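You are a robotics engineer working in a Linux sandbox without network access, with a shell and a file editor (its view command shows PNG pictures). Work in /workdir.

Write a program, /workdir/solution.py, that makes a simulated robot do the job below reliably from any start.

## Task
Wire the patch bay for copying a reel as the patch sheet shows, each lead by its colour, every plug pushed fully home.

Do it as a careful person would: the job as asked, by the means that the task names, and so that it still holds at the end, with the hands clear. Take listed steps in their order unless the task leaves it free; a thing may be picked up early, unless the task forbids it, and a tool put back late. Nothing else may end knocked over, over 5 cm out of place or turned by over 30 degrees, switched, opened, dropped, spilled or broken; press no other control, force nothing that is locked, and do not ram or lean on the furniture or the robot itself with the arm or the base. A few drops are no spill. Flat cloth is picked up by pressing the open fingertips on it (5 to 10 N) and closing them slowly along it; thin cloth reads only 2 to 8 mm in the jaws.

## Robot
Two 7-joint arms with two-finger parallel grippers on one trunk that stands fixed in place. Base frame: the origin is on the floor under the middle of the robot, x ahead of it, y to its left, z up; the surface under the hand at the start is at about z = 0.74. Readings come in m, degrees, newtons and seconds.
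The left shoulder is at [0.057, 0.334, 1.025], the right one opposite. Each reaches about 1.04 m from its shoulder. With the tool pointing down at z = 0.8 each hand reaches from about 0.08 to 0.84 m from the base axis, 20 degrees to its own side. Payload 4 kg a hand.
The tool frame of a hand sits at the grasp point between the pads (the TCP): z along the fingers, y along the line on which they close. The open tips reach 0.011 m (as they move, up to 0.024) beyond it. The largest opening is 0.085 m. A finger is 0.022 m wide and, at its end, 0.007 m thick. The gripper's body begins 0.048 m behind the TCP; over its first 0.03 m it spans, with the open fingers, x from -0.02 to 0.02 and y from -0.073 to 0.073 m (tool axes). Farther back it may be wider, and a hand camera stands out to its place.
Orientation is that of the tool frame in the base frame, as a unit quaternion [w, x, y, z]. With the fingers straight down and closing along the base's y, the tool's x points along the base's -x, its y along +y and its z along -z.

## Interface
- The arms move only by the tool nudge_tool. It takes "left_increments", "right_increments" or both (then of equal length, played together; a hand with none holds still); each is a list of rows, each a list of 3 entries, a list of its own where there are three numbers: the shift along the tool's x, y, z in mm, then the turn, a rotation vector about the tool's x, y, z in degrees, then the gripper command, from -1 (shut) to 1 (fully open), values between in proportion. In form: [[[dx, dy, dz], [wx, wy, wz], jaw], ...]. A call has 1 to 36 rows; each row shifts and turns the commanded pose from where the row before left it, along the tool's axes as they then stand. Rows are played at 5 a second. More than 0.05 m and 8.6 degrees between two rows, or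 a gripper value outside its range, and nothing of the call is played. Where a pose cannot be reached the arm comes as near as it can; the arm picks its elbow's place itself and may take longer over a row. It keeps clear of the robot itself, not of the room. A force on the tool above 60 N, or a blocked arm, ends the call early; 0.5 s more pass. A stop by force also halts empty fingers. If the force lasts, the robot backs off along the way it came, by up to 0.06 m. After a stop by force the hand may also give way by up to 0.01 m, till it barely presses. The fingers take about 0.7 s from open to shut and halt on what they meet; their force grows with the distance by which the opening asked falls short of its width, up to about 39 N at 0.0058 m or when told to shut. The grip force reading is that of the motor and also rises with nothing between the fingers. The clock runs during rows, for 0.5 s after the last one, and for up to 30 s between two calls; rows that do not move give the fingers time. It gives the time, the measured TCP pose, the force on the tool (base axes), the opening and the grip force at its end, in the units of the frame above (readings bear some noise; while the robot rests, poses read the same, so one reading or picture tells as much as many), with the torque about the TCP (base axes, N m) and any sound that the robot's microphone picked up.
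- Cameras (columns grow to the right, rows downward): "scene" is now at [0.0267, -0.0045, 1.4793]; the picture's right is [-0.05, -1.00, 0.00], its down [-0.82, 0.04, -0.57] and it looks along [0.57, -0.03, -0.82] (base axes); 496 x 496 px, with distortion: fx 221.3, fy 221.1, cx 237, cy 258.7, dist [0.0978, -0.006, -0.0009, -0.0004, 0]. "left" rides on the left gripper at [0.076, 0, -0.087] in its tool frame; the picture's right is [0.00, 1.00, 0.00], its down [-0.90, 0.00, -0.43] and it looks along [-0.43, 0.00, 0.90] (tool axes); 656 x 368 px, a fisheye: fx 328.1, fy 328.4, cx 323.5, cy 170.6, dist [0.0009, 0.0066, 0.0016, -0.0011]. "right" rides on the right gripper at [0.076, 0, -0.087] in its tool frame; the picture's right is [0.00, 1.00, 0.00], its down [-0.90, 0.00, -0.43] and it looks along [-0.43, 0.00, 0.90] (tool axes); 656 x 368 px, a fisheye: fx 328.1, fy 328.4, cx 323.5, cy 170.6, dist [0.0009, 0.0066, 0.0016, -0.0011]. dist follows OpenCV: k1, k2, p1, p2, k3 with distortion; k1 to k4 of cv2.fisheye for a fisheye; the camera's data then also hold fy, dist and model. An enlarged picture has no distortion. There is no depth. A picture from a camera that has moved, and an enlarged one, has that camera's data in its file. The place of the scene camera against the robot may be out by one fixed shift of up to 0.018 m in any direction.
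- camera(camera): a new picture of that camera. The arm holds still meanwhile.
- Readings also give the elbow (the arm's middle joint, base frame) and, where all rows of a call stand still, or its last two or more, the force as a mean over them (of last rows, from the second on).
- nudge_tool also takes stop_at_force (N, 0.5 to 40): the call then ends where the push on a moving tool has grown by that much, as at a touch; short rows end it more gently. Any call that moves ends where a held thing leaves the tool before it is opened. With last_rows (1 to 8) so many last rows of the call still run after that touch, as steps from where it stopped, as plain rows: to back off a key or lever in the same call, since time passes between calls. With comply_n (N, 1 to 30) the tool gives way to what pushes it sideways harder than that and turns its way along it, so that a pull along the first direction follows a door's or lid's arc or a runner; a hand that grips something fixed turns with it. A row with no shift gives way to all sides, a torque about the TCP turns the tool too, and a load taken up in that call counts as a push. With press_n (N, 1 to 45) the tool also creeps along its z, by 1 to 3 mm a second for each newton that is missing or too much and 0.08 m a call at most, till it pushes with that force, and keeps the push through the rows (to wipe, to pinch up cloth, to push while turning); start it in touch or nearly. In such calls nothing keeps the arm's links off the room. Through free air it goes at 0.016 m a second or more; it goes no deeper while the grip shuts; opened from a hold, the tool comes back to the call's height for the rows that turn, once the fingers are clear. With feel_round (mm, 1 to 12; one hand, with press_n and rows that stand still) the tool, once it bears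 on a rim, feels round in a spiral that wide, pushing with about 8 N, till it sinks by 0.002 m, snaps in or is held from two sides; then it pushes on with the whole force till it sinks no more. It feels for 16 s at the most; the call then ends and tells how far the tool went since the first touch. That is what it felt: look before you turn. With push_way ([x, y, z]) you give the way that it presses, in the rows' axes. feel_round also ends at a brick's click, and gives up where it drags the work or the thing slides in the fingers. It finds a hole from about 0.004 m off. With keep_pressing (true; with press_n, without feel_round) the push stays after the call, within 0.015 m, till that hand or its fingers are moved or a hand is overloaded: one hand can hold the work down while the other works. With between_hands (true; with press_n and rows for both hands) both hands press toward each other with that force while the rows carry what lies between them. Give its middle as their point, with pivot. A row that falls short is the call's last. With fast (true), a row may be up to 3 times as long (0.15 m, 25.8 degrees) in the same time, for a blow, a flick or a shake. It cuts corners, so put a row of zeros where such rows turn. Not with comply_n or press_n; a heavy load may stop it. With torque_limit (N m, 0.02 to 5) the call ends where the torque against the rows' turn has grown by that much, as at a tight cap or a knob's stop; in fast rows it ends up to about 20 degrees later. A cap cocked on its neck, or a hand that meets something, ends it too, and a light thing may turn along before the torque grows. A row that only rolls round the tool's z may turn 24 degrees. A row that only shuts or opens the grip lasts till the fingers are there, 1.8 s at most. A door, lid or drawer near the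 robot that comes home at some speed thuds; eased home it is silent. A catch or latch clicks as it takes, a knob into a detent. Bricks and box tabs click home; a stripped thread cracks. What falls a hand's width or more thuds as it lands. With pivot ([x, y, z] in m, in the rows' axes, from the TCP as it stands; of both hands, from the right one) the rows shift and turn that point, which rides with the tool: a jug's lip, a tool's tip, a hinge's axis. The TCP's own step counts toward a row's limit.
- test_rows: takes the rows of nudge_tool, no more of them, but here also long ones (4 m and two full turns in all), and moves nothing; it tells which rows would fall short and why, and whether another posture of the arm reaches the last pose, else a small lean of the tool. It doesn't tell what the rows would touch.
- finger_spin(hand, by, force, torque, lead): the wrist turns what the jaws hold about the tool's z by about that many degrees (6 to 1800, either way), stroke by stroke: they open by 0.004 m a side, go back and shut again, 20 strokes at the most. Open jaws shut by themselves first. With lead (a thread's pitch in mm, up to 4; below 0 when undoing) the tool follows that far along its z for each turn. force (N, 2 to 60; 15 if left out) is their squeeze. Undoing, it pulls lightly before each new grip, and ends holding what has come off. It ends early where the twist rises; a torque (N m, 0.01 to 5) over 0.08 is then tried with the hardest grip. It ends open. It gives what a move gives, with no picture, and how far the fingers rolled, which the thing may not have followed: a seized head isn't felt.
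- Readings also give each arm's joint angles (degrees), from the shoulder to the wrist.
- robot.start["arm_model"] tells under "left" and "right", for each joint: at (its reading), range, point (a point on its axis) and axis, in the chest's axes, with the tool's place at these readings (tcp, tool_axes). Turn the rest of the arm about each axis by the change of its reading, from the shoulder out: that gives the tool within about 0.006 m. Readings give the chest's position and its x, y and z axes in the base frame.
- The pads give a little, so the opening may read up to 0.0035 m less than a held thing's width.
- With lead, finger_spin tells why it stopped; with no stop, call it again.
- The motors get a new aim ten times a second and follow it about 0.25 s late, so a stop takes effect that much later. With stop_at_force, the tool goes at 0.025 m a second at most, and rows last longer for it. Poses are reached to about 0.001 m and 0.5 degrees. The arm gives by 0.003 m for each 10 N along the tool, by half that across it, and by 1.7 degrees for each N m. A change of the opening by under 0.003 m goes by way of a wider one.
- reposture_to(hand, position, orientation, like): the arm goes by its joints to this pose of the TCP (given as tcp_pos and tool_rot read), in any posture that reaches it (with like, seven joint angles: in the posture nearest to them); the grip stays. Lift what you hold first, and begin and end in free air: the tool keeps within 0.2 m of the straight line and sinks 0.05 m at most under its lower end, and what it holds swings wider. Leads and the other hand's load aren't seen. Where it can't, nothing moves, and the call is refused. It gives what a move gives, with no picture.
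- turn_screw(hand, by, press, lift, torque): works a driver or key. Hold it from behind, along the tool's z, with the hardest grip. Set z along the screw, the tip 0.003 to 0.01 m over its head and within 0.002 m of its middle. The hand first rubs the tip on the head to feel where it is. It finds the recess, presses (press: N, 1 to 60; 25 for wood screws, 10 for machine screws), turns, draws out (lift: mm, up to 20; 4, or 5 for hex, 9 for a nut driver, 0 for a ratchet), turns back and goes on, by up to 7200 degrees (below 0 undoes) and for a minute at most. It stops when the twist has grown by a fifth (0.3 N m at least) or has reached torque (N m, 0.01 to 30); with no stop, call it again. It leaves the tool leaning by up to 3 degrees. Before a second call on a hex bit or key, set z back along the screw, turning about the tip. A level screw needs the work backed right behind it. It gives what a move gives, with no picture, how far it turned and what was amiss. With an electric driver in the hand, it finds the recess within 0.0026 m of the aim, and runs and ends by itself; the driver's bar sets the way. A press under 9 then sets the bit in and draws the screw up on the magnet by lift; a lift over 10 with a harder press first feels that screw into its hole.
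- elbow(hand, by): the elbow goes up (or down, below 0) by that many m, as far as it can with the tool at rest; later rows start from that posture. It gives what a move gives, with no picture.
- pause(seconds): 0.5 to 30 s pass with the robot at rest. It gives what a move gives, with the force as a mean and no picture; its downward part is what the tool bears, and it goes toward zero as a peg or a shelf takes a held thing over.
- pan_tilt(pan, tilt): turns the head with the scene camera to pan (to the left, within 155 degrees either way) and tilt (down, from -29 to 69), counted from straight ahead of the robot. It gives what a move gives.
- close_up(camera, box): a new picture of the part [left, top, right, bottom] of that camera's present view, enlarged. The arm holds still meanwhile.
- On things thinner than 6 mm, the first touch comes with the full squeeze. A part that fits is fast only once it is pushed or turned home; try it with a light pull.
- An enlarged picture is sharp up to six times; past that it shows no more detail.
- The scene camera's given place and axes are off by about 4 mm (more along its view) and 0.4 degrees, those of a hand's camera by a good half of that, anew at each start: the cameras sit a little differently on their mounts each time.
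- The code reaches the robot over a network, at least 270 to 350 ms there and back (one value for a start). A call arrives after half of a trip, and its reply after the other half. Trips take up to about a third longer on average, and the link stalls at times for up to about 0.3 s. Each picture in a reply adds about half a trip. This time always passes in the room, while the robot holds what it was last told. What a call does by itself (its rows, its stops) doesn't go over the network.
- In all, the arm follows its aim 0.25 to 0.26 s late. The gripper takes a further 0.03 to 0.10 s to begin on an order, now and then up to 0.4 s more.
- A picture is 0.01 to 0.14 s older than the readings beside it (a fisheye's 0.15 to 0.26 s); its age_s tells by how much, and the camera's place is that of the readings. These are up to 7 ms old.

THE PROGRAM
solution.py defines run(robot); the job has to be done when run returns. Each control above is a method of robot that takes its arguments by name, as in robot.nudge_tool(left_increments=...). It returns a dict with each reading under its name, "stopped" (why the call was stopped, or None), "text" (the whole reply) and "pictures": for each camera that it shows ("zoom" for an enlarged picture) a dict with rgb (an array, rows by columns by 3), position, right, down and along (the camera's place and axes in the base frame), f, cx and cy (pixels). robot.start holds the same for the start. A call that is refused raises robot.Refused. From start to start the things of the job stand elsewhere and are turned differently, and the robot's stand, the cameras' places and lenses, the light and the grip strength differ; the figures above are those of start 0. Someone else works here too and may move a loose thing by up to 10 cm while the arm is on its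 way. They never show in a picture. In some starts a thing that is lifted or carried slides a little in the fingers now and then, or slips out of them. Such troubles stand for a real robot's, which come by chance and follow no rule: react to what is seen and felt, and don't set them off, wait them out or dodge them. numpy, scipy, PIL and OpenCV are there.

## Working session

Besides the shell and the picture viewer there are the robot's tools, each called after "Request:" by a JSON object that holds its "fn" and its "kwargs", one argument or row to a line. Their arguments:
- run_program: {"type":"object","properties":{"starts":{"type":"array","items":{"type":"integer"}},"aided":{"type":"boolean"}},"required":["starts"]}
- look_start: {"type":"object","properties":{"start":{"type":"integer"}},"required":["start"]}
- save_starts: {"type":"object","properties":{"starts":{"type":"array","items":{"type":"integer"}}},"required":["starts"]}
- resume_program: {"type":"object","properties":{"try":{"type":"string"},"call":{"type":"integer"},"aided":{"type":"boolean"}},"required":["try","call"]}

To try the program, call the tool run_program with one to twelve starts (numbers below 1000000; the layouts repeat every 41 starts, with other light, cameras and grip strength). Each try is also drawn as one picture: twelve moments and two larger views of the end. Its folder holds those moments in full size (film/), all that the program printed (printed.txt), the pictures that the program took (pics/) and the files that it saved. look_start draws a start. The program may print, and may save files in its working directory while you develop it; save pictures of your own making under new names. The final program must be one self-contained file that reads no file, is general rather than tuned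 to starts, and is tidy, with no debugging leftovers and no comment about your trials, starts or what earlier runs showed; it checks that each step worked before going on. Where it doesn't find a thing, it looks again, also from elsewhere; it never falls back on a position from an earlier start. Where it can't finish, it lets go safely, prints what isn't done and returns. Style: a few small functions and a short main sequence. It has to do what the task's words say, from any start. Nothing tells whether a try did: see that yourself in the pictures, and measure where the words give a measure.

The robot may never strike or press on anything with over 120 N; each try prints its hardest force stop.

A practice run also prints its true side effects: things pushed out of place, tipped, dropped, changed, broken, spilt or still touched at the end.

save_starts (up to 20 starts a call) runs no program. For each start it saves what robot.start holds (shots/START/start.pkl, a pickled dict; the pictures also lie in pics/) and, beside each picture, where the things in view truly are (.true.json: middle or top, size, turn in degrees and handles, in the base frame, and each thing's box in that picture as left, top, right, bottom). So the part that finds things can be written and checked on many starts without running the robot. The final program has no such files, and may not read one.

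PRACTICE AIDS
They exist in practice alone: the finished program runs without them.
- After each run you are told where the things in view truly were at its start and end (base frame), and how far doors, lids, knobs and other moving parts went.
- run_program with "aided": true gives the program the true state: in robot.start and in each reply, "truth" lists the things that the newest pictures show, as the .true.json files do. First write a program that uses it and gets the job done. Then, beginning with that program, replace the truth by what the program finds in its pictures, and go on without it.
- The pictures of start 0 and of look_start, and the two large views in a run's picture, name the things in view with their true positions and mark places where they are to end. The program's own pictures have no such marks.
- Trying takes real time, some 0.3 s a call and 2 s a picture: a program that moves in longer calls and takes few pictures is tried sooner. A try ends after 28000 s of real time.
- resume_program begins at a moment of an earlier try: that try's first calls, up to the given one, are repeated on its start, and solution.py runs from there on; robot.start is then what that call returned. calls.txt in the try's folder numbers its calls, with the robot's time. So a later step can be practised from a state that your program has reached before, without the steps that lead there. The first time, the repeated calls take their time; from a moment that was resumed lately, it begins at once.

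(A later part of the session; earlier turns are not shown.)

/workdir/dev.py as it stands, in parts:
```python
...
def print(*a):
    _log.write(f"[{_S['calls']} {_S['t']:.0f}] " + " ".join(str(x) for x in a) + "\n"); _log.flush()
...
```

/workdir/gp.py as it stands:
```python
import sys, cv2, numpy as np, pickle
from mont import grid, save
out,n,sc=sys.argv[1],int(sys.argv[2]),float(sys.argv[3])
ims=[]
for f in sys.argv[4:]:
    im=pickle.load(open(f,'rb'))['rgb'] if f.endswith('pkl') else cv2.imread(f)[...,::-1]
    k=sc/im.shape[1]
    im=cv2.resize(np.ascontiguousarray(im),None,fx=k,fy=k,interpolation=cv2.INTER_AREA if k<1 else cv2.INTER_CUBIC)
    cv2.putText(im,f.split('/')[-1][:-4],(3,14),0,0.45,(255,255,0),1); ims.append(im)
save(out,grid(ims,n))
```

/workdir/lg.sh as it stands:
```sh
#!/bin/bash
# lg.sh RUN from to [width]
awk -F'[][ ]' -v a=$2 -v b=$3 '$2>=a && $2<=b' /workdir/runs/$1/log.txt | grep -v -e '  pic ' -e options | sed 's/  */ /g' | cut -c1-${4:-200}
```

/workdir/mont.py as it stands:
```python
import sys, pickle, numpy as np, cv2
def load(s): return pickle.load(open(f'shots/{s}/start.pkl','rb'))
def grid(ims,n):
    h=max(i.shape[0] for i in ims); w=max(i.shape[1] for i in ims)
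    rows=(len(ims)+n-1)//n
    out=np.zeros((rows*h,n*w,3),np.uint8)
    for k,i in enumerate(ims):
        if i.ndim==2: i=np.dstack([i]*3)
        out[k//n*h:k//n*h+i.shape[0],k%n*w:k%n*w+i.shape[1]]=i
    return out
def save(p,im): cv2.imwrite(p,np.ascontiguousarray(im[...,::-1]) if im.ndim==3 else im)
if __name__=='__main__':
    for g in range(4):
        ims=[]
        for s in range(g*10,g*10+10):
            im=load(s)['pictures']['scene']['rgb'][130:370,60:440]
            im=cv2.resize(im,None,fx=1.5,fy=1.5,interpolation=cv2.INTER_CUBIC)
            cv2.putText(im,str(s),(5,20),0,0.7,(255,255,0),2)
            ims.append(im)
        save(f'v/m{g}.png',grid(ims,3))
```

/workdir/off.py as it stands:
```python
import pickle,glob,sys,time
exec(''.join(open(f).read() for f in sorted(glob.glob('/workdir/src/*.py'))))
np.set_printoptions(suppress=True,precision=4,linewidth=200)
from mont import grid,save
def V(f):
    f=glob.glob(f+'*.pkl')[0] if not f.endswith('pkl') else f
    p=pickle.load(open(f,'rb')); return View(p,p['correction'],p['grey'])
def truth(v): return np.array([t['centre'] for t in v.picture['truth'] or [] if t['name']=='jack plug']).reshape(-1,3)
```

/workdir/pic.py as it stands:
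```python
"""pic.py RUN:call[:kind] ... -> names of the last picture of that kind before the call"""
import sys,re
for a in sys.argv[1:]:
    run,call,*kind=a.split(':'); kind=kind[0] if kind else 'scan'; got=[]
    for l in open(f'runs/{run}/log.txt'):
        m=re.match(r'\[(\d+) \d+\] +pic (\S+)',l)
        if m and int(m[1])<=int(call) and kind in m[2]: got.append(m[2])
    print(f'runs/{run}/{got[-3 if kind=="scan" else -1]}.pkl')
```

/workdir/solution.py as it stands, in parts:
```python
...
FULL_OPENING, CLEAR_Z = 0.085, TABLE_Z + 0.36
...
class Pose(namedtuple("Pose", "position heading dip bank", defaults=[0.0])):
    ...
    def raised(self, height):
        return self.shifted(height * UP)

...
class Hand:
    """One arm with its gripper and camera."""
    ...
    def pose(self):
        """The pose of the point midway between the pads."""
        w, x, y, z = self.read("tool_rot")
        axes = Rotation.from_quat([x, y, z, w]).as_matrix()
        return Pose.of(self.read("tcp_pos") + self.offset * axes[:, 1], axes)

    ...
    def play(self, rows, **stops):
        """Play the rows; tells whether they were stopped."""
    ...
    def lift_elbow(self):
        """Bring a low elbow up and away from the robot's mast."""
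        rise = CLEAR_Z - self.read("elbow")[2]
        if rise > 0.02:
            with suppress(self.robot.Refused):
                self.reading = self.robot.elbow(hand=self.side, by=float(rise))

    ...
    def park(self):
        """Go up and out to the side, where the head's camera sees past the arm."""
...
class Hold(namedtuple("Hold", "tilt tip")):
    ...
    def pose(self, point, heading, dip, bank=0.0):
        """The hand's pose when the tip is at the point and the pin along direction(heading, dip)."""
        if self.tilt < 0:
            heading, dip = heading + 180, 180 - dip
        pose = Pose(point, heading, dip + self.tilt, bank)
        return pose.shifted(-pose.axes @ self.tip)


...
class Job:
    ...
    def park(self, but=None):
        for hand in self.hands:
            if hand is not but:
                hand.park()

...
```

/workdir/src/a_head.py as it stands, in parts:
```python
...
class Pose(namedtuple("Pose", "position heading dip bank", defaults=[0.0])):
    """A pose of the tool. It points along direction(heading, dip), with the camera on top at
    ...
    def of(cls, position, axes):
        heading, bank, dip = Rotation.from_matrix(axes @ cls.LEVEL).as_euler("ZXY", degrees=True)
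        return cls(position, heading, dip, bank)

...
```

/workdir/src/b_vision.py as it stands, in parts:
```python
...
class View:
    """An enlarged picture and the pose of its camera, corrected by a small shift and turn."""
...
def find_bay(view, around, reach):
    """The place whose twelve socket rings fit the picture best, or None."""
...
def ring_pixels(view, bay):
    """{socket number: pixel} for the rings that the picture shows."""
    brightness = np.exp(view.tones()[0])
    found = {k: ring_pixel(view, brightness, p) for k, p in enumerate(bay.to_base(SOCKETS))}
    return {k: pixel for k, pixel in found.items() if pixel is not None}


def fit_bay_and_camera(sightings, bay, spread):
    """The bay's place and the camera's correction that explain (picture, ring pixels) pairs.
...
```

View /workdir/v/a.png

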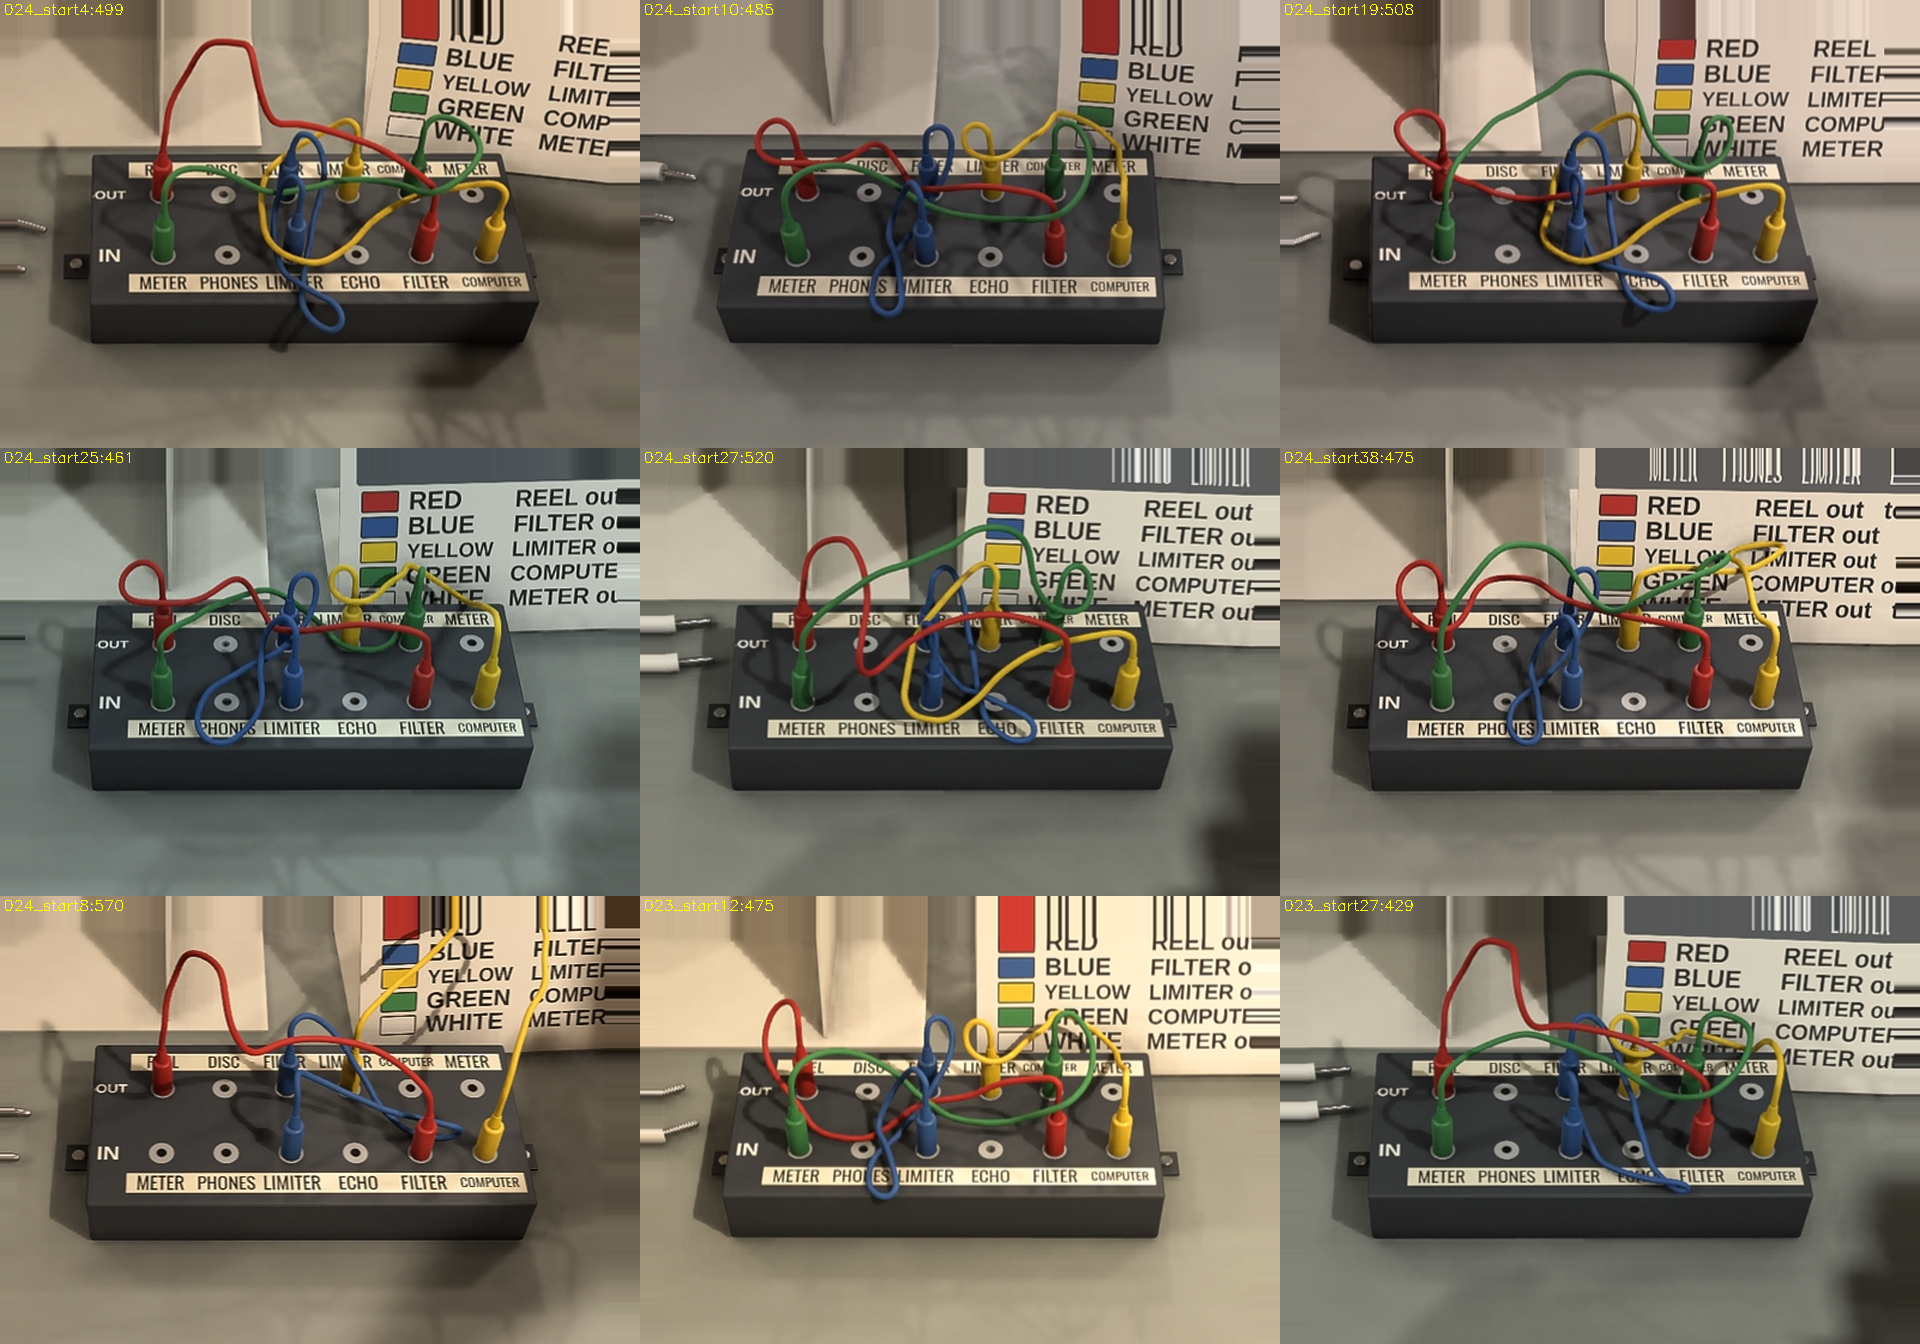

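```bash
cd /workdir && ./lg.sh 024_start12 0 40 200 | head -30; ls runs/024_start12/*.pkl; python gp.py v/a.png 3 620 runs/024_start12/*.pkl; ./lg.sh 024_start36 355 374 260
```

```text
[4 3] > survey []
[12 18] grip left 0.085 0.0855 0.1 ([0.3496 0.4998 1.0998] h-90 d70) [-0.5, -0.5, 0.4] [0.0586, 0.4855, 1.4137] [-87 23 -64 85 2 93 114]
[22 35] ! survey the left camera cannot make out the sockets
[22 35] Traceback (most recent call last):
runs/024_start12/001_survey_s.pkl
runs/024_start12/002_survey_l.pkl
runs/024_start12/003_survey_l.pkl
runs/024_start12/004_survey_l.pkl
runs/024_start12/005_survey_l.pkl
runs/024_start12/006_survey_l.pkl
[358 704] grip right 0.0 0.0148 43.7 ([ 0.6578 -0.2602 0.8336] h5 d12) [-0.3, 0.1, -0.2] [0.424, -0.2072, 1.1941] [ 19 66 14 130 -5 -92 -14]
[360 707] push 33.5 [-4.3, -2.2, 11.2] 
[361 708] push 28.4 [-3.0, -0.5, 8.4] 
[362 709] push 25.0 [-1.0, -1.0, 9.1] 
[363 710] EXTRA nudge_tool {'heard': 'snap'} None
[363 710] push 22.9 [-2.5, -1.8, 12.4] snap
[364 712] push 22.8 [-4.4, 0.6, 18.4] snap
[365 713] home 22.8 snap
[366 714] grip right 0.026 0.0264 0.0 ([ 0.657 -0.2602 0.8127] h5 d11) [0.2, 0.4, -0.3] [0.4361, -0.2058, 1.1628] [ 19 70 13 129 -7 -96 -14]
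[367 715] grip right 0.026 0.0264 0.0 ([ 0.6571 -0.2602 0.8129] h5 d11) [0.1, -0.7, -0.2] [0.4361, -0.2058, 1.1628] [ 19 70 13 129 -7 -96 -14]
[368 717] > scan []
[370 723] EXTRA reposture_to {} stopped (right hand): the force on the tool passed its limit at 66 N (the readings are from after the stop); the commanded pose is now the measured one
[373 723] > advance [red]
[373 723] > inspect [[0.6395 0.1741 0.7475]]
```

View /workdir/v/a.png

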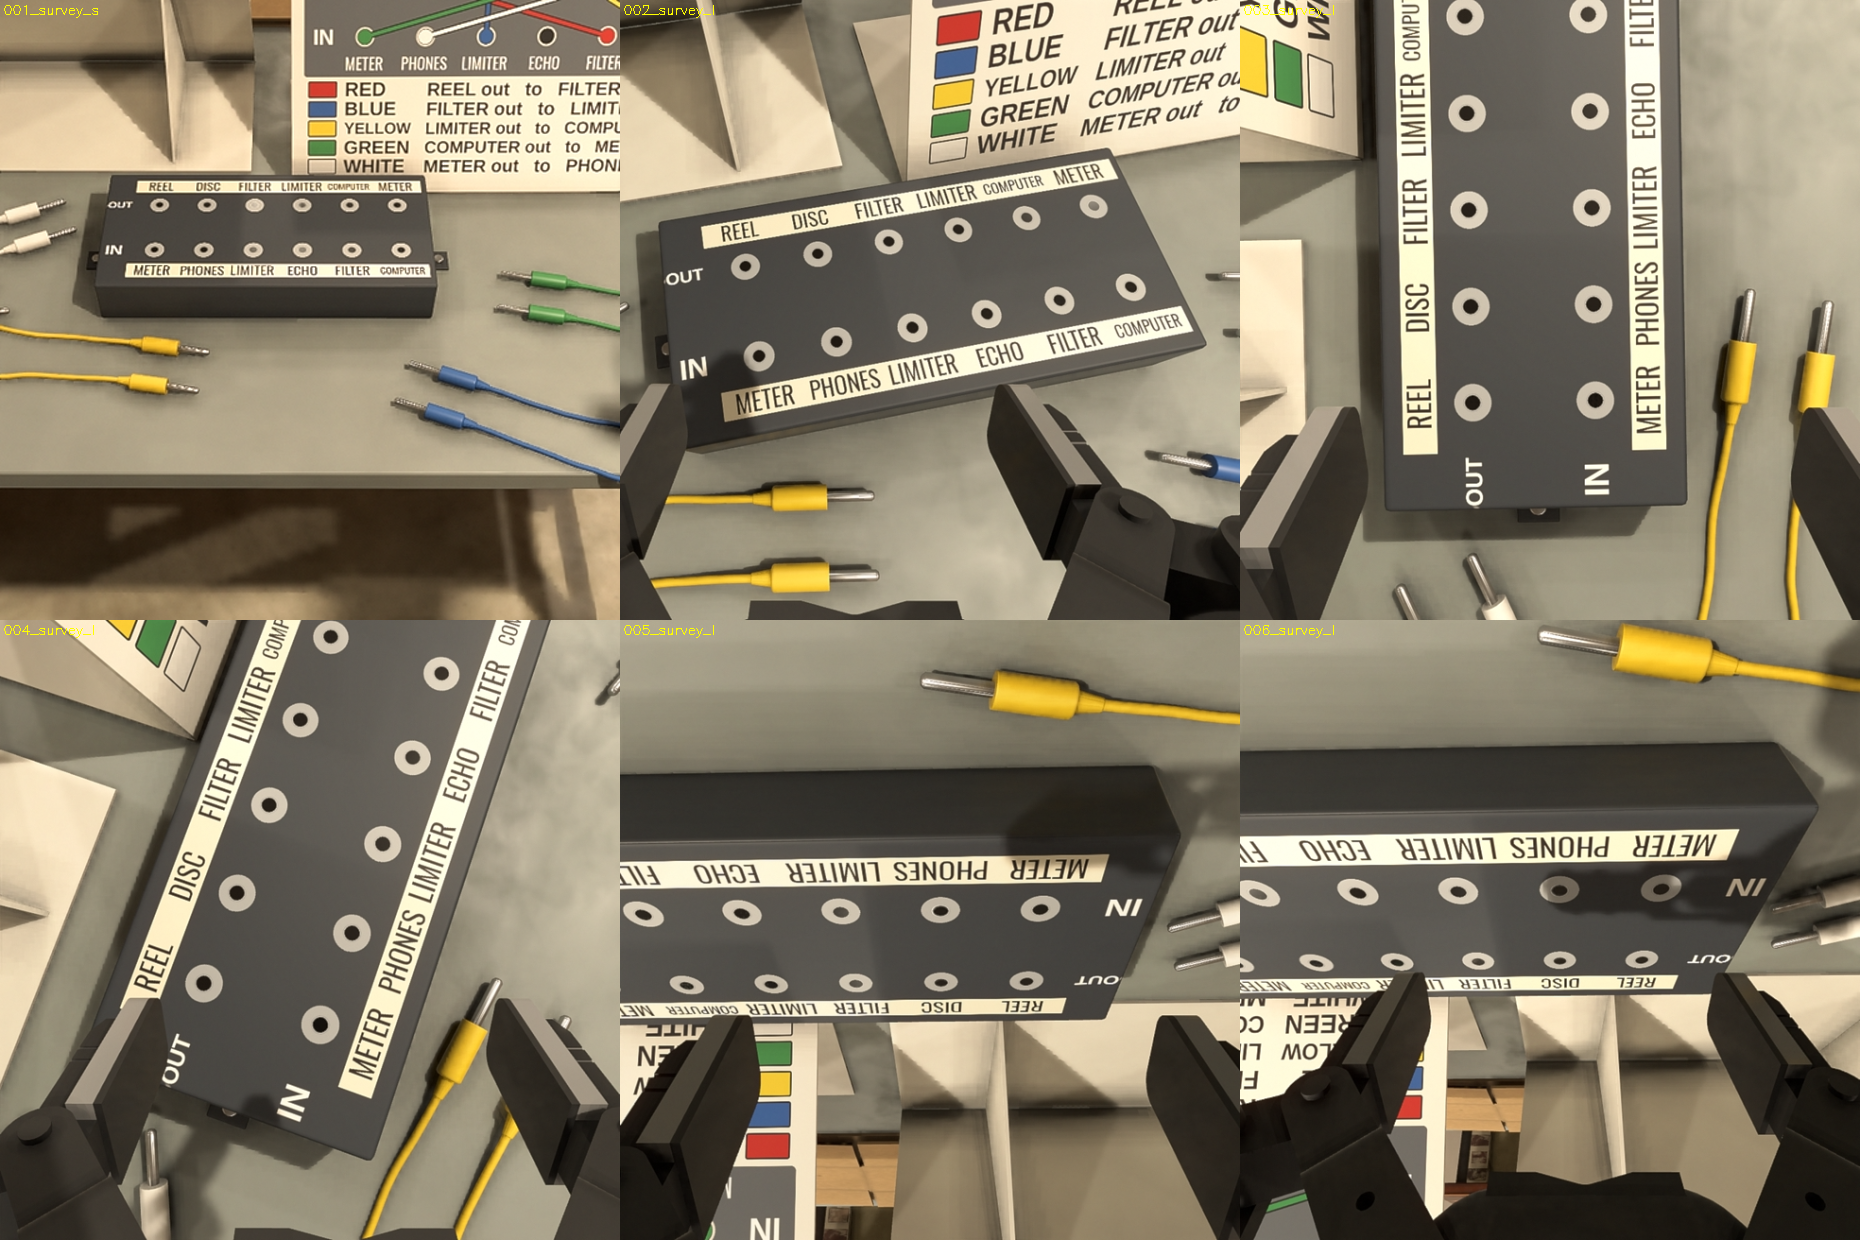

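```bash
cd /workdir && python - <<'E'
from off import *
import glob
for s in (12,1,4,8,10,14,19,25,27,33,36,38):
    fs=sorted(glob.glob(f'runs/024_start{s}/0*survey_*.pkl'))
    v=V(fs[0]); rough=find_bay(v,v.picture['point'],0.3)
    out=f"{s} rough {rough.origin.round(3)} {rough.turn}"
    for f in fs:
        if f.endswith(('002_survey_l.pkl','008_survey_r.pkl')):
            w=View(V(f).picture); b=find_bay(w,rough.origin,0.2)
            out+=f" | {b and (b.origin-rough.origin).round(3)} {b and b.turn} {b and list(ring_pixels(w,b))}"
    print(out)
E
```

```text
12 rough [0.708 0.011 0.79 ] -1 | [-0.004 -0.005  0.   ] 0 [0, 1, 2, 3, 4, 5, 6, 7, 8, 9, 10, 11]
1 rough [0.632 0.063 0.79 ] 0 | [ 0.023 -0.004  0.   ] 0 [0, 1, 2, 3, 4, 5, 6, 7, 8, 9, 10, 11] | [ 0.022 -0.003  0.   ] 0 [0, 1, 2, 3, 4, 5, 6, 7, 8, 9, 10, 11]
4 rough [ 0.649 -0.14   0.79 ] 0 | [ 0.008 -0.002  0.   ] -1 [0, 1, 2, 3, 4, 5, 6, 7, 8, 9, 10, 11] | [ 0.006 -0.001  0.   ] -1 [0, 1, 2, 3, 4, 5, 6, 7, 8, 9, 10, 11]
8 rough [ 0.547 -0.096  0.79 ] 0 | [0.009 0.003 0.   ] -1 [0, 1, 2, 3, 4, 5, 6, 7, 8, 9, 10, 11] | [0.009 0.006 0.   ] -1 [0, 1, 2, 3, 4, 5, 6, 7, 8, 9, 10, 11]
10 rough [0.561 0.052 0.79 ] -1 | [-0.006  0.005  0.   ] -1 [0, 1, 2, 3, 4, 5, 6, 7, 8, 9, 10, 11] | [-0.005  0.005  0.   ] -1 [0, 1, 2, 3, 4, 5, 6, 7, 8, 9, 10, 11]
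14 rough [0.699 0.054 0.79 ] 0 | [0.002 0.005 0.   ] 0 [0, 1, 2, 3, 4, 5, 6, 7, 8, 9, 10, 11] | [0.009 0.003 0.   ] -1 [0, 1, 2, 3, 4, 5, 6, 7, 8, 9, 10, 11]
19 rough [ 0.7   -0.144  0.79 ] 0 | [0.005 0.003 0.   ] -1 [0, 1, 2, 3, 4, 5, 6, 7, 8, 9, 10, 11] | [0.007 0.004 0.   ] 1 [0, 1, 2, 3, 4, 5, 6, 7, 8, 9, 10, 11]
25 rough [ 0.695 -0.087  0.79 ] 0 | [ 0.008 -0.006  0.   ] -1 [0, 1, 2, 3, 4, 5, 6, 7, 8, 9, 10, 11] | [0.011 0.    0.   ] -1 [0, 1, 2, 3, 4, 5, 6, 7, 8, 9, 10, 11]
27 rough [ 0.699 -0.088  0.79 ] -1 | [ 0.007 -0.001  0.   ] -1 [0, 1, 2, 3, 4, 5, 6, 7, 8, 9, 10, 11] | [ 0.006 -0.004  0.   ] -1 [0, 1, 2, 3, 4, 5, 6, 7, 8, 9, 10, 11]
33 rough [0.699 0.01  0.79 ] -1 | [ 0.006 -0.002  0.   ] -1 [0, 1, 2, 3, 4, 5, 6, 7, 8, 9, 10, 11] | [0.006 0.002 0.   ] -1 [0, 1, 2, 3, 4, 5, 6, 7, 8, 9, 10, 11]
36 rough [ 0.714 -0.15   0.79 ] 0 | [-0.004  0.004  0.   ] -1 [0, 1, 2, 3, 4, 5, 6, 7, 8, 9, 10, 11] | [-0.009  0.009  0.   ] 0 [0, 1, 2, 3, 4, 5, 6, 7, 8, 9, 10, 11]
38 rough [ 0.691 -0.086  0.79 ] 0 | [ 0.012 -0.006  0.   ] 0 [0, 1, 2, 3, 4, 5, 6, 7, 8, 9, 10, 11] | [ 0.017 -0.005  0.   ] 1 [0, 1, 2, 3, 4, 5, 6, 7, 8, 9, 10, 11]
```

```bash
cd /workdir && cat > t13.py <<'E'
from off import *
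import glob
for run in sys.argv[1:]:
  fs=sorted(glob.glob(f'runs/{run}/0*survey_*.pkl'))
  v=V(fs[0]); bay=find_bay(v,v.picture['point'],0.3)
  for side in 'lr':
    spread, sightings = np.r_[0.02, 0.02, 1e-5, 3, [0.003] * 3, [0.005] * 3], []
    corr=np.zeros(6); out=f'{run} {side}'
    for f in [f for f in fs if f.endswith(f'_{side}.pkl')][:5]:
        view=View(V(f).picture,corr)
        if not sightings: seen=find_bay(view,bay.origin,0.2) or bay
        rings=ring_pixels(view,seen)
        out+=f' | {len(rings)}'
        if len(rings)>=4:
            sightings.append((view.picture,rings)); seen,corr=fit_bay_and_camera(sightings,bay,spread)
            out+=f' {(1000*seen.origin[:2]).round(1)} {seen.turn:.2f}'
    print(out,(1000*corr).round(1))
E
python t13.py 024_start12 023_start12 024_start14 024_start1; grep " cal " runs/023_start12/log.txt
```

```text
024_start12 l | 12 [705.9   4.5] 0.07 | 0 | 0 | 0 | 0 [-0.2 -0.9 -3.4 -0.5  2.9 -0.8]
024_start12 r [0. 0. 0. 0. 0. 0.]
023_start12 l | 8 [700.5   9.4] 0.14 | 1 | 9 [706.    7.2] 0.10 | 2 | 8 [705.6   9.3] 0.48 [-6.4  0.8 -3.5  2.8  4.9 -6.5]
023_start12 r | 10 [705.9   8. ] -0.11 | 10 [704.8  10.6] -0.10 | 10 [704.4  10.5] 0.20 | 9 [704.6  10.6] 0.22 | 9 [704.6  10.5] 0.30 [ 1.  -3.5 -4.2 -4.  -6.2 -7.7]
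024_start14 l | 12 [702.6  59.5] 0.14 | 10 [705.6  59.5] 0.33 | 9 [705.3  59.4] 0.26 | 9 [705.5  59.5] 0.34 | 9 [705.3  59.4] 0.14 [-0.4 -2.3  0.4  2.6  0.5  0.8]
024_start14 r | 12 [708.7  57.6] -0.11 | 8 [705.9  59.6] -0.20 | 9 [705.5  59.7] 0.07 | 9 [706.   59.4] -0.16 | 9 [706.   59.4] -0.10 [-1.7  1.1 -2.8 -3.8  1.4 -1.3]
024_start1 l | 12 [655.9  60.4] 0.12 | 8 [655.4  58.9] 0.25 | 9 [654.1  58.4] -0.68 | 9 [655.1  58.8] 0.02 | 8 [655.   58.6] -0.05 [1.  1.2 1.6 2.4 2.4 3.6]
024_start1 r | 12 [656.4  61.4] 0.23 | 8 [654.4  59. ] 0.08 | 9 [655.3  58.5] -0.73 | 9 [654.7  58.8] -0.13 | 9 [654.5  58.8] 0.01 [ 0.7  2.8 -0.6  3.3  3.9  3.4]
[26 46]   cal Place([0.7056 0.0093 0.79  ] 0.48) [-0.0064  0.0008 -0.0035  0.0028  0.0049 -0.0065] [ 0.0494 -0.1473] slit -0.1
[41 76]   cal Place([0.7046 0.0105 0.79  ] 0.30) [ 0.001  -0.0035 -0.0042 -0.004  -0.0062 -0.0077] [ 0.0381 -0.14  ] slit 1.5
```

```bash
cd /workdir && sed -n 366,374p runs/024_start36/calls.txt; grep -v "^\[" runs/024_start36/printed.txt | head -20 | cut -c1-400; f=$(python pic.py 024_start36:373); n=$(basename $f | cut -c1-3); python - <<E
from off import *
fs=[glob.glob(f'runs/024_start36/{int("$n")+k:03d}*.pkl')[0] for k in range(3)]
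for f in fs[:1]:
    p=pickle.load(open(f,'rb')); pos,ax=p['frames']['right']; print(Pose.of(pos,ax))
import os; os.system('python gp.py v/a.png 3 620 '+' '.join(fs))
E
```

```text
366 714.3 s nudge_tool
367 715.4 s nudge_tool
368 717.1 s nudge_tool
369 718.5 s nudge_tool
370 723.0 s reposture_to
371 723.4 s close_up
372 724.4 s close_up
373 725.1 s close_up
374 729.2 s nudge_tool
Pose(position=array([ 0.6188, -0.3092,  0.8063]), heading=np.float64(11.830237969694604), dip=np.float64(34.90410830380545), bank=np.float64(-5.927447234374801))
```

View /workdir/v/a.png

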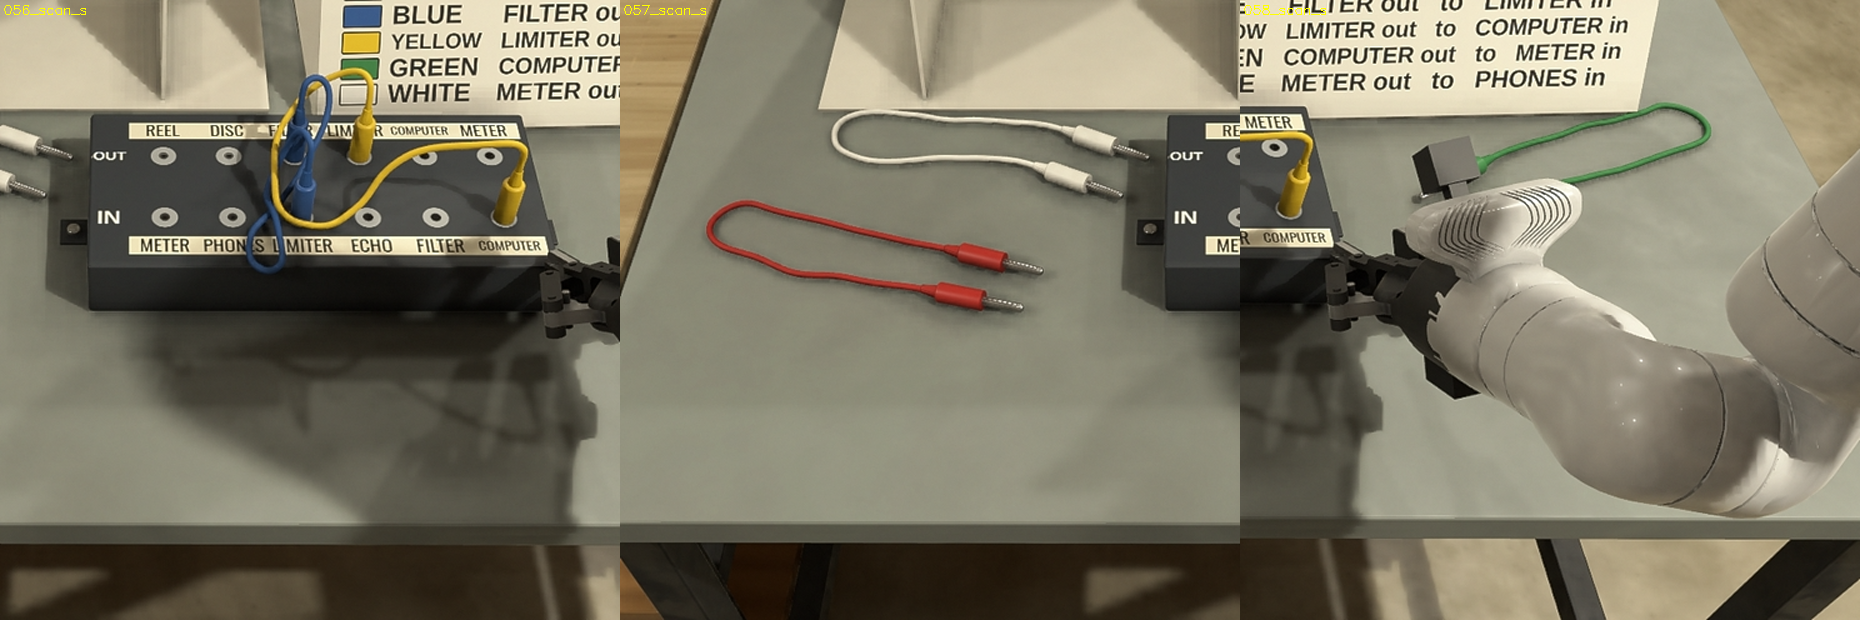

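```bash
cd /workdir && ./lg.sh 024_start27 146 157 200; sed -n 146,157p runs/024_start27/calls.txt; cat runs/024_start36/printed.txt | tail -5 | cut -c1-600; grep -n "def park" -A18 runs/024_start36/solution.py | head -24
```

```text
[146 294] push 21.1 [-2.2, -0.1, 13.7] snap
[147 295] push 21.0 [-2.5, -1.5, 20.7] snap
[148 296] home 21.0 snap
[149 298] grip right 0.026 0.0254 0.0 ([ 0.6563 -0.069 0.8109] h5 d11) [-0.1, 0.7, -0.1] [0.1226, 0.084, 0.9881] [ 82 94 64 116 -22 -42 -71]
[150 299] grip right 0.026 0.0254 0.1 ([ 0.6564 -0.0689 0.8111] h5 d11) [-0.4, 0.4, 0.4] [0.1226, 0.084, 0.9881] [ 82 94 64 116 -22 -42 -71]
[151 300] > scan []
[156 313] > advance [yellow]
[156 313] > inspect [[0.5591 0.0033 0.7475]]
146 293.6 s nudge_tool
147 294.7 s nudge_tool
148 295.9 s nudge_tool
149 297.7 s nudge_tool
150 298.7 s nudge_tool
151 300.3 s nudge_tool
152 304.3 s nudge_tool
153 313.2 s reposture_to
154 313.5 s close_up
155 314.5 s close_up
156 315.2 s close_up
157 320.5 s nudge_tool
581:    def park(self):
582-        """Go up and out to the side, where the head's camera sees past the arm."""
583-        if self.parked:
584-            return
585-        (x, y, z), heading, dip, _ = self.pose()
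586-        self.opening = max(self.opening, 0.03)
587-        self.play(self.rows([Pose(np.array([min(x, 0.47), y, max(z, CLEAR_Z)]), heading, max(dip, 70))], 0.04))
588-        rest = Pose(np.array([0.35, 0.5 * self.sign, CLEAR_Z]), -90 * self.sign, 70)
589-        x, y, z, w = Rotation.from_matrix(rest.axes).as_quat()
590-        for _ in range(2):
591-            try:
592-                self.reading = self.robot.reposture_to(hand=self.side, position=rest.position.tolist(),
593-                                                       orientation=[w, x, y, z], like=REST_JOINTS)
594-                break
595-            except self.robot.Refused:
596-                self.play(self.rows([rest], 0.04))
597-        self.parked = True
598-
599-
--
691:    def park(self, but=None):
692-        for hand in self.hands:
693-            if hand is not but:
694-                hand.park()
```

```bash
cd /workdir && cp -r src old24 && (cat src/*.py | sed '/^def run(robot)/,$d'; cat <<'E'
def run(robot):
    class R:
        Refused=robot.Refused
        def __getattr__(s,n):
            def g(**k):
                r=getattr(robot,n)(**k)
                print('==',n,len(k.get('right_increments',[])),' | '.join(l for l in r['text'].splitlines() if not l.startswith(('left_','chest','head'))))
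                return r
            return g
    hand=Hand(R(),"right"); hand.opening=0.03
    (x, y, z), heading, dip, _ = hand.pose(); print(hand.pose())
    rows=hand.rows([Pose(np.array([min(x, 0.47), y, max(z, CLEAR_Z)]), heading, max(dip, 70))], 0.04)
    hand.robot.test_rows(right_increments=rows)
    hand.play(rows); print(hand.pose())
    hand.lift_elbow()
    for _ in range(2):
        hand.play(hand.rows([hand.pose().raised(0.12)],0.02)); print(hand.pose())
    hand.park()
E
) > solution.py
```

```text
(no output)
```

Request:
{"fn": "resume_program", "kwargs": {
  "try": "024_start36",
  "call": 368,
  "aided": true
}}

```text
start 36: the program ran to its end; ended at 739 s after 8 calls; force stops 0; side effects: none; picture: runs/025_start36/film.png
truly, at the start (base frame, m): patch lead middle [0.689, 0.284, 0.743]; jack plug middle [0.63, 0.167, 0.748], turned 41.0 degrees; jack plug middle [0.672, 0.154, 0.747], turned 110.0 degrees; patch lead middle [0.541, -0.482, 0.743]; jack plug middle [0.568, -0.354, 0.747], turned 37.0 degrees; jack plug middle [0.609, -0.371, 0.747], turned 139.0 degrees; patch lead middle [0.609, 0.163, 0.743]; jack plug middle [0.572, 0.046, 0.747], turned 101.0 degrees; jack plug middle [0.613, 0.03, 0.747], turned 145.0 degrees; patch lead middle [0.786, -0.532, 0.743]; jack plug middle [0.71, -0.429, 0.747], turned -157.0 degrees; jack plug middle [0.746, -0.405, 0.747], turned 108.0 degrees; patch lead middle [0.803, 0.211, 0.743]; jack plug middle [0.752, 0.098, 0.747], turned 32.0 degrees; jack plug middle [0.791, 0.079, 0.747], turned 144.0 degrees
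truly, at the end (base frame, m): patch lead middle [0.69, 0.284, 0.743]; jack plug middle [0.637, 0.165, 0.748], turned 131.0 degrees; jack plug middle [0.672, 0.154, 0.747], turned 120.0 degrees; patch lead middle [0.685, -0.106, 0.821]; jack plug middle [0.735, -0.117, 0.798], turned 1.0 degrees; jack plug middle [0.675, -0.118, 0.798], turned -22.0 degrees; patch lead middle [0.684, -0.156, 0.89]; jack plug middle [0.735, -0.165, 0.8], turned 174.0 degrees; jack plug middle [0.674, -0.255, 0.819], turned -44.0 degrees; patch lead middle [0.786, -0.532, 0.743]; jack plug middle [0.71, -0.429, 0.747], turned -157.0 degrees; jack plug middle [0.746, -0.405, 0.747], turned 108.0 degrees; patch lead middle [0.803, 0.211, 0.743]; jack plug middle [0.752, 0.098, 0.747], turned 32.0 degrees; jack plug middle [0.791, 0.079, 0.747], turned 144.0 degrees
64(14.895009307460034), bank=np.float64(-0.26437794119531466))
== nudge_tool 7 time_s: 726.2 | right_tcp_pos: [0.5754, -0.2678, 0.8649] | right_tool_rot: [-0.025, 0.792, 0.036, 0.609] | right_force: [-0.7, -0.1, -0.3] | right_wrist_torque: [-0.02, 0.02, 0.0] | right_gripper_width: 0.0307 | right_finger_force: 0.1 | right_joint angles: [-40.3, 119.7, -86.1, 145.0, 9.5, -101.7, 110.1] | right_elbow: [0.3342, -0.5786, 0.8245] | right hand out of reach, approached as far as the arm can: row 2 (row 2: joint 4 at its end (1 is at the shoulder); short by 0.009 m and 0.0 degrees) | right joints allow a turn about the tool's z of: [290.0, -110.0]
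Pose(position=array([ 0.5754, -0.2678,  0.8649]), heading=np.float64(5.01801805846064), dip=np.float64(14.894460154828112), bank=np.float64(-0.24337714041291927))
== nudge_tool 7 time_s: 727.3 | right_tcp_pos: [0.5776, -0.2675, 0.8683] | right_tool_rot: [-0.025, 0.792, 0.035, 0.609] | right_force: [-0.9, -0.7, 0.1] | right_wrist_torque: [0.0, -0.03, -0.01] | right_gripper_width: 0.0307 | right_finger_force: 0.0 | right_joint angles: [-40.0, 118.6, -86.3, 144.9, 8.6, -101.9, 109.1] | right_elbow: [0.3383, -0.5812, 0.8278] | right hand out of reach, approached as far as the arm can: row 1 (row 1: joint 4 at its end (1 is at the shoulder); short by 0.013 m and 0.0 degrees) | right joints allow a turn about the tool's z of: [290.0, -110.0]
Pose(position=array([ 0.5776, -0.2675,  0.8683]), heading=np.float64(4.9272526591636145), dip=np.float64(14.891265168350062), bank=np.float64(-0.17360734560865415))
== nudge_tool 7 time_s: 728.4 | right_tcp_pos: [0.5775, -0.2667, 0.87] | right_tool_rot: [-0.024, 0.792, 0.035, 0.609] | right_force: [0.3, -0.8, -0.2] | right_wrist_torque: [-0.01, -0.01, 0.03] | right_gripper_width: 0.0307 | right_finger_force: 0.1 | right_joint angles: [-39.6, 117.7, -86.0, 145.0, 8.2, -102.4, 108.2] | right_elbow: [0.3421, -0.578, 0.8338] | right hand out of reach, approached as far as the arm can: row 1 (row 1: joint 4 at its end (1 is at the shoulder); short by 0.036 m and 8.0 degrees) | right joints allow a turn about the tool's z of: [290.0, -110.0]
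== reposture_to 0 time_s: 739.2 | right_tcp_pos: [0.3497, -0.5002, 1.0997] | right_tool_rot: [-0.123, 0.695, 0.698, 0.121] | right_force: [-0.4, 0.8, -0.6] | right_wrist_torque: [0.04, -0.01, 0.02] | right_gripper_width: 0.0307 | right_finger_force: 0.1 | right_joint angles: [-87.2, 23.2, -64.8, 84.6, 2.7, 93.3, 113.0] | right_elbow: [0.0555, -0.4913, 1.4147]
```

```bash
cd /workdir; cut -c1-900 runs/025_start36/printed.txt | head -9; cat elb.py | head -40; python - <<'E'
import pickle
s=pickle.load(open('shots/0/start.pkl','rb'))
for k,v in s['arm_model']['right'].items(): print(k,v)
E
```

```text
== pause 0 time_s: 718.6 | right_tcp_pos: [0.58, -0.2674, 0.8269] | right_tool_rot: [-0.027, 0.776, 0.033, 0.629] | right_force: [-0.7, 0.2, -0.2] | right_mean force: [0.05, -0.05, -0.13] | right_wrist_torque: [-0.01, -0.03, -0.01] | right_gripper_width: 0.0254 | right_finger_force: 0.0 | right_joint angles: [19.6, 73.5, 12.0, 142.5, -9.0, -111.3, -17.0] | right_elbow: [0.4425, -0.2017, 1.1432]
== camera 0 taken
Pose(position=array([ 0.58  , -0.2674,  0.8269]), heading=np.float64(4.888279593159721), dip=np.float64(11.944878135706386), bank=np.float64(0.022353513609445378))
== test_rows 8 right hand would fall short: row 1, 2, 3, 4, 5, 6, 7, 8 (row 1: joint 4 at its end (1 is at the shoulder); short by 0.023 m and 5.0 degrees; another posture of the arm reaches the last pose)
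== nudge_tool 8 time_s: 720.8 | right_tcp_pos: [0.5747, -0.267, 0.8399] | right_tool_rot: [-0.024, 0.792, 0.035, 0.609] | right_force: [0.2, -0.1, 0.7] | right_wrist_torque: [0.0, 0.01, -0.03] | right_gripper_width: 0.0307 | right_finger_force: 0.1 | right_joint angles: [10.0, 67.7, 0.3, 144.9, -5.1, -107.6, -2.9] | right_elbow: [0.4412, -0.2682, 1.1836] | right hand out of reach, approached as far as the arm can: row 1 (row 1: joint 4 at its end (1 is at the shoulder); short by 0.023 m and 5.0 degrees) | right joints allow a turn about the tool's z of: [290.0, -180.0]
Pose(position=array([ 0.5747, -0.267 ,  0.8399]), heading=np.float64(4.857478625297813), dip=np.float64(14.895009307460034), bank=np.float64(-0.26437794119531466))
== nudge_tool 7 time_s: 726.2 | right_tcp_pos: [0.5754, -0.2678, 0.8649] | right_tool_rot: [-0.025, 0.792, 0.036, 0.609] | right_force: [-0.7, -0.1, -0.3] | right_wrist_torque: [-0.02, 0.02, 0.0] | right_gripper_width: 0.0307 | right_finger_force: 0.1 | right_joint angles: [-40.3, 119.7, -86.1, 145.0, 9.5, -101.7, 110.1] | right_elbow: [0.3342, -0.5786, 0.8245] | right hand out of reach, approached as far as the arm can: row 2 (row 2: joint 4 at its end (1 is at the shoulder); short by 0.009 m and 0.0 degrees) | right joints allow a turn about the tool's z of: [290.0, -110.0]
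Pose(position=array([ 0.5754, -0.2678,  0.8649]), heading=np.float64(5.01801805846064), dip=np.float64(14.894460154828112), bank=np.float64(-0.24337714041291927))
== nudge_tool 7 time_s: 727.3 | right_tcp_pos: [0.5776, -0.2675, 0.8683] | right_tool_rot: [-0.025, 0.792, 0.035, 0.609] | right_force: [-0.9, -0.7, 0.1] | right_wrist_torque: [0.0, -0.03, -0.01] | right_gripper_width: 0.0307 | right_finger_force: 0.0 | right_joint angles: [-40.0, 118.6, -86.3, 144.9, 8.6, -101.9, 109.1] | right_elbow: [0.3383, -0.5812, 0.8278] | right hand out of reach, approached as far as the arm can: row 1 (row 1: joint 4 at its end (1 is at the shoulder); short by 0.013 m and 0.0 degrees) | right joints allow a turn about the tool's z of: [290.0, -110.0]
import pickle,numpy as np,sys
from scipy.spatial.transform import Rotation as R
np.set_printoptions(suppress=True,precision=3,linewidth=200)
st=pickle.load(open('shots/0/start.pkl','rb'))
def fk(side,q):
    m=st['arm_model'][side]
    P=[np.array(j,float) for j in m['point']]+[np.array(m['tcp'],float)]; A=[np.array(j,float) for j in m['axis']]
    for i in range(7):
        r=R.from_rotvec(A[i]*np.radians(q[i]-m['at'][i]))
        for k in range(i+1,8): P[k]=P[i]+r.apply(P[k]-P[i])
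        for k in range(i+1,7): A[k]=r.apply(A[k])
    return np.array(P)+[0,0,1.0247]
if __name__=='__main__':
    for side,q in (('left',[101,106,81,103,20,-11,-126]),('left',[100,106,78,112,0,-21,-107]),('right',[98,108,77,118,-3,-28,-106]),('left',[94,91,63,76,52,21,-140]),('right',[93,106,81,104,3,-19,-109]),('right',[83,110,77,121,-9,-47,-100]),('left',[48,72,-22,120,128,102,-176]),('left',[32,71,-20,117,144,95,-169])):
        p=fk(side,q); print(side,q,'elbow',p[3],'wrist',p[5],'tcp',p[7])
at [-5.45, 31.0, -41.91, 77.96, 20.54, 78.69, 143.66]
range [[-175.0, 175.0], [-126.0, 126.0], [-175.0, 175.0], [2.0, 145.0], [-175.0, 175.0], [-117.0, 117.0], [-175.0, 175.0]]
point [[0.06, -0.33, -0.1284], [0.0595, -0.3354, 0.0], [0.1668, -0.352, 0.1803], [0.2714, -0.3572, 0.3629], [0.4329, -0.231, 0.3242], [0.5165, -0.1694, 0.3034], [0.5164, -0.1692, 0.136]]
axis [[0.0, 0.0, 1.0], [0.0949, 0.9955, 0.0], [-0.5127, 0.0489, -0.8572], [-0.4994, 0.7951, 0.344], [-0.79, -0.581, 0.1961], [-0.5925, 0.8056, -0.0001], [-0.0001, 0.0, 1.0]]
slides [False, False, False, False, False, False, False]
tcp [0.5164, -0.1692, -0.0061]
tool_axes [[-1.0, 0.0001, -0.0001], [0.0001, 1.0, 0.0], [0.0001, 0.0, -1.0]]
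```

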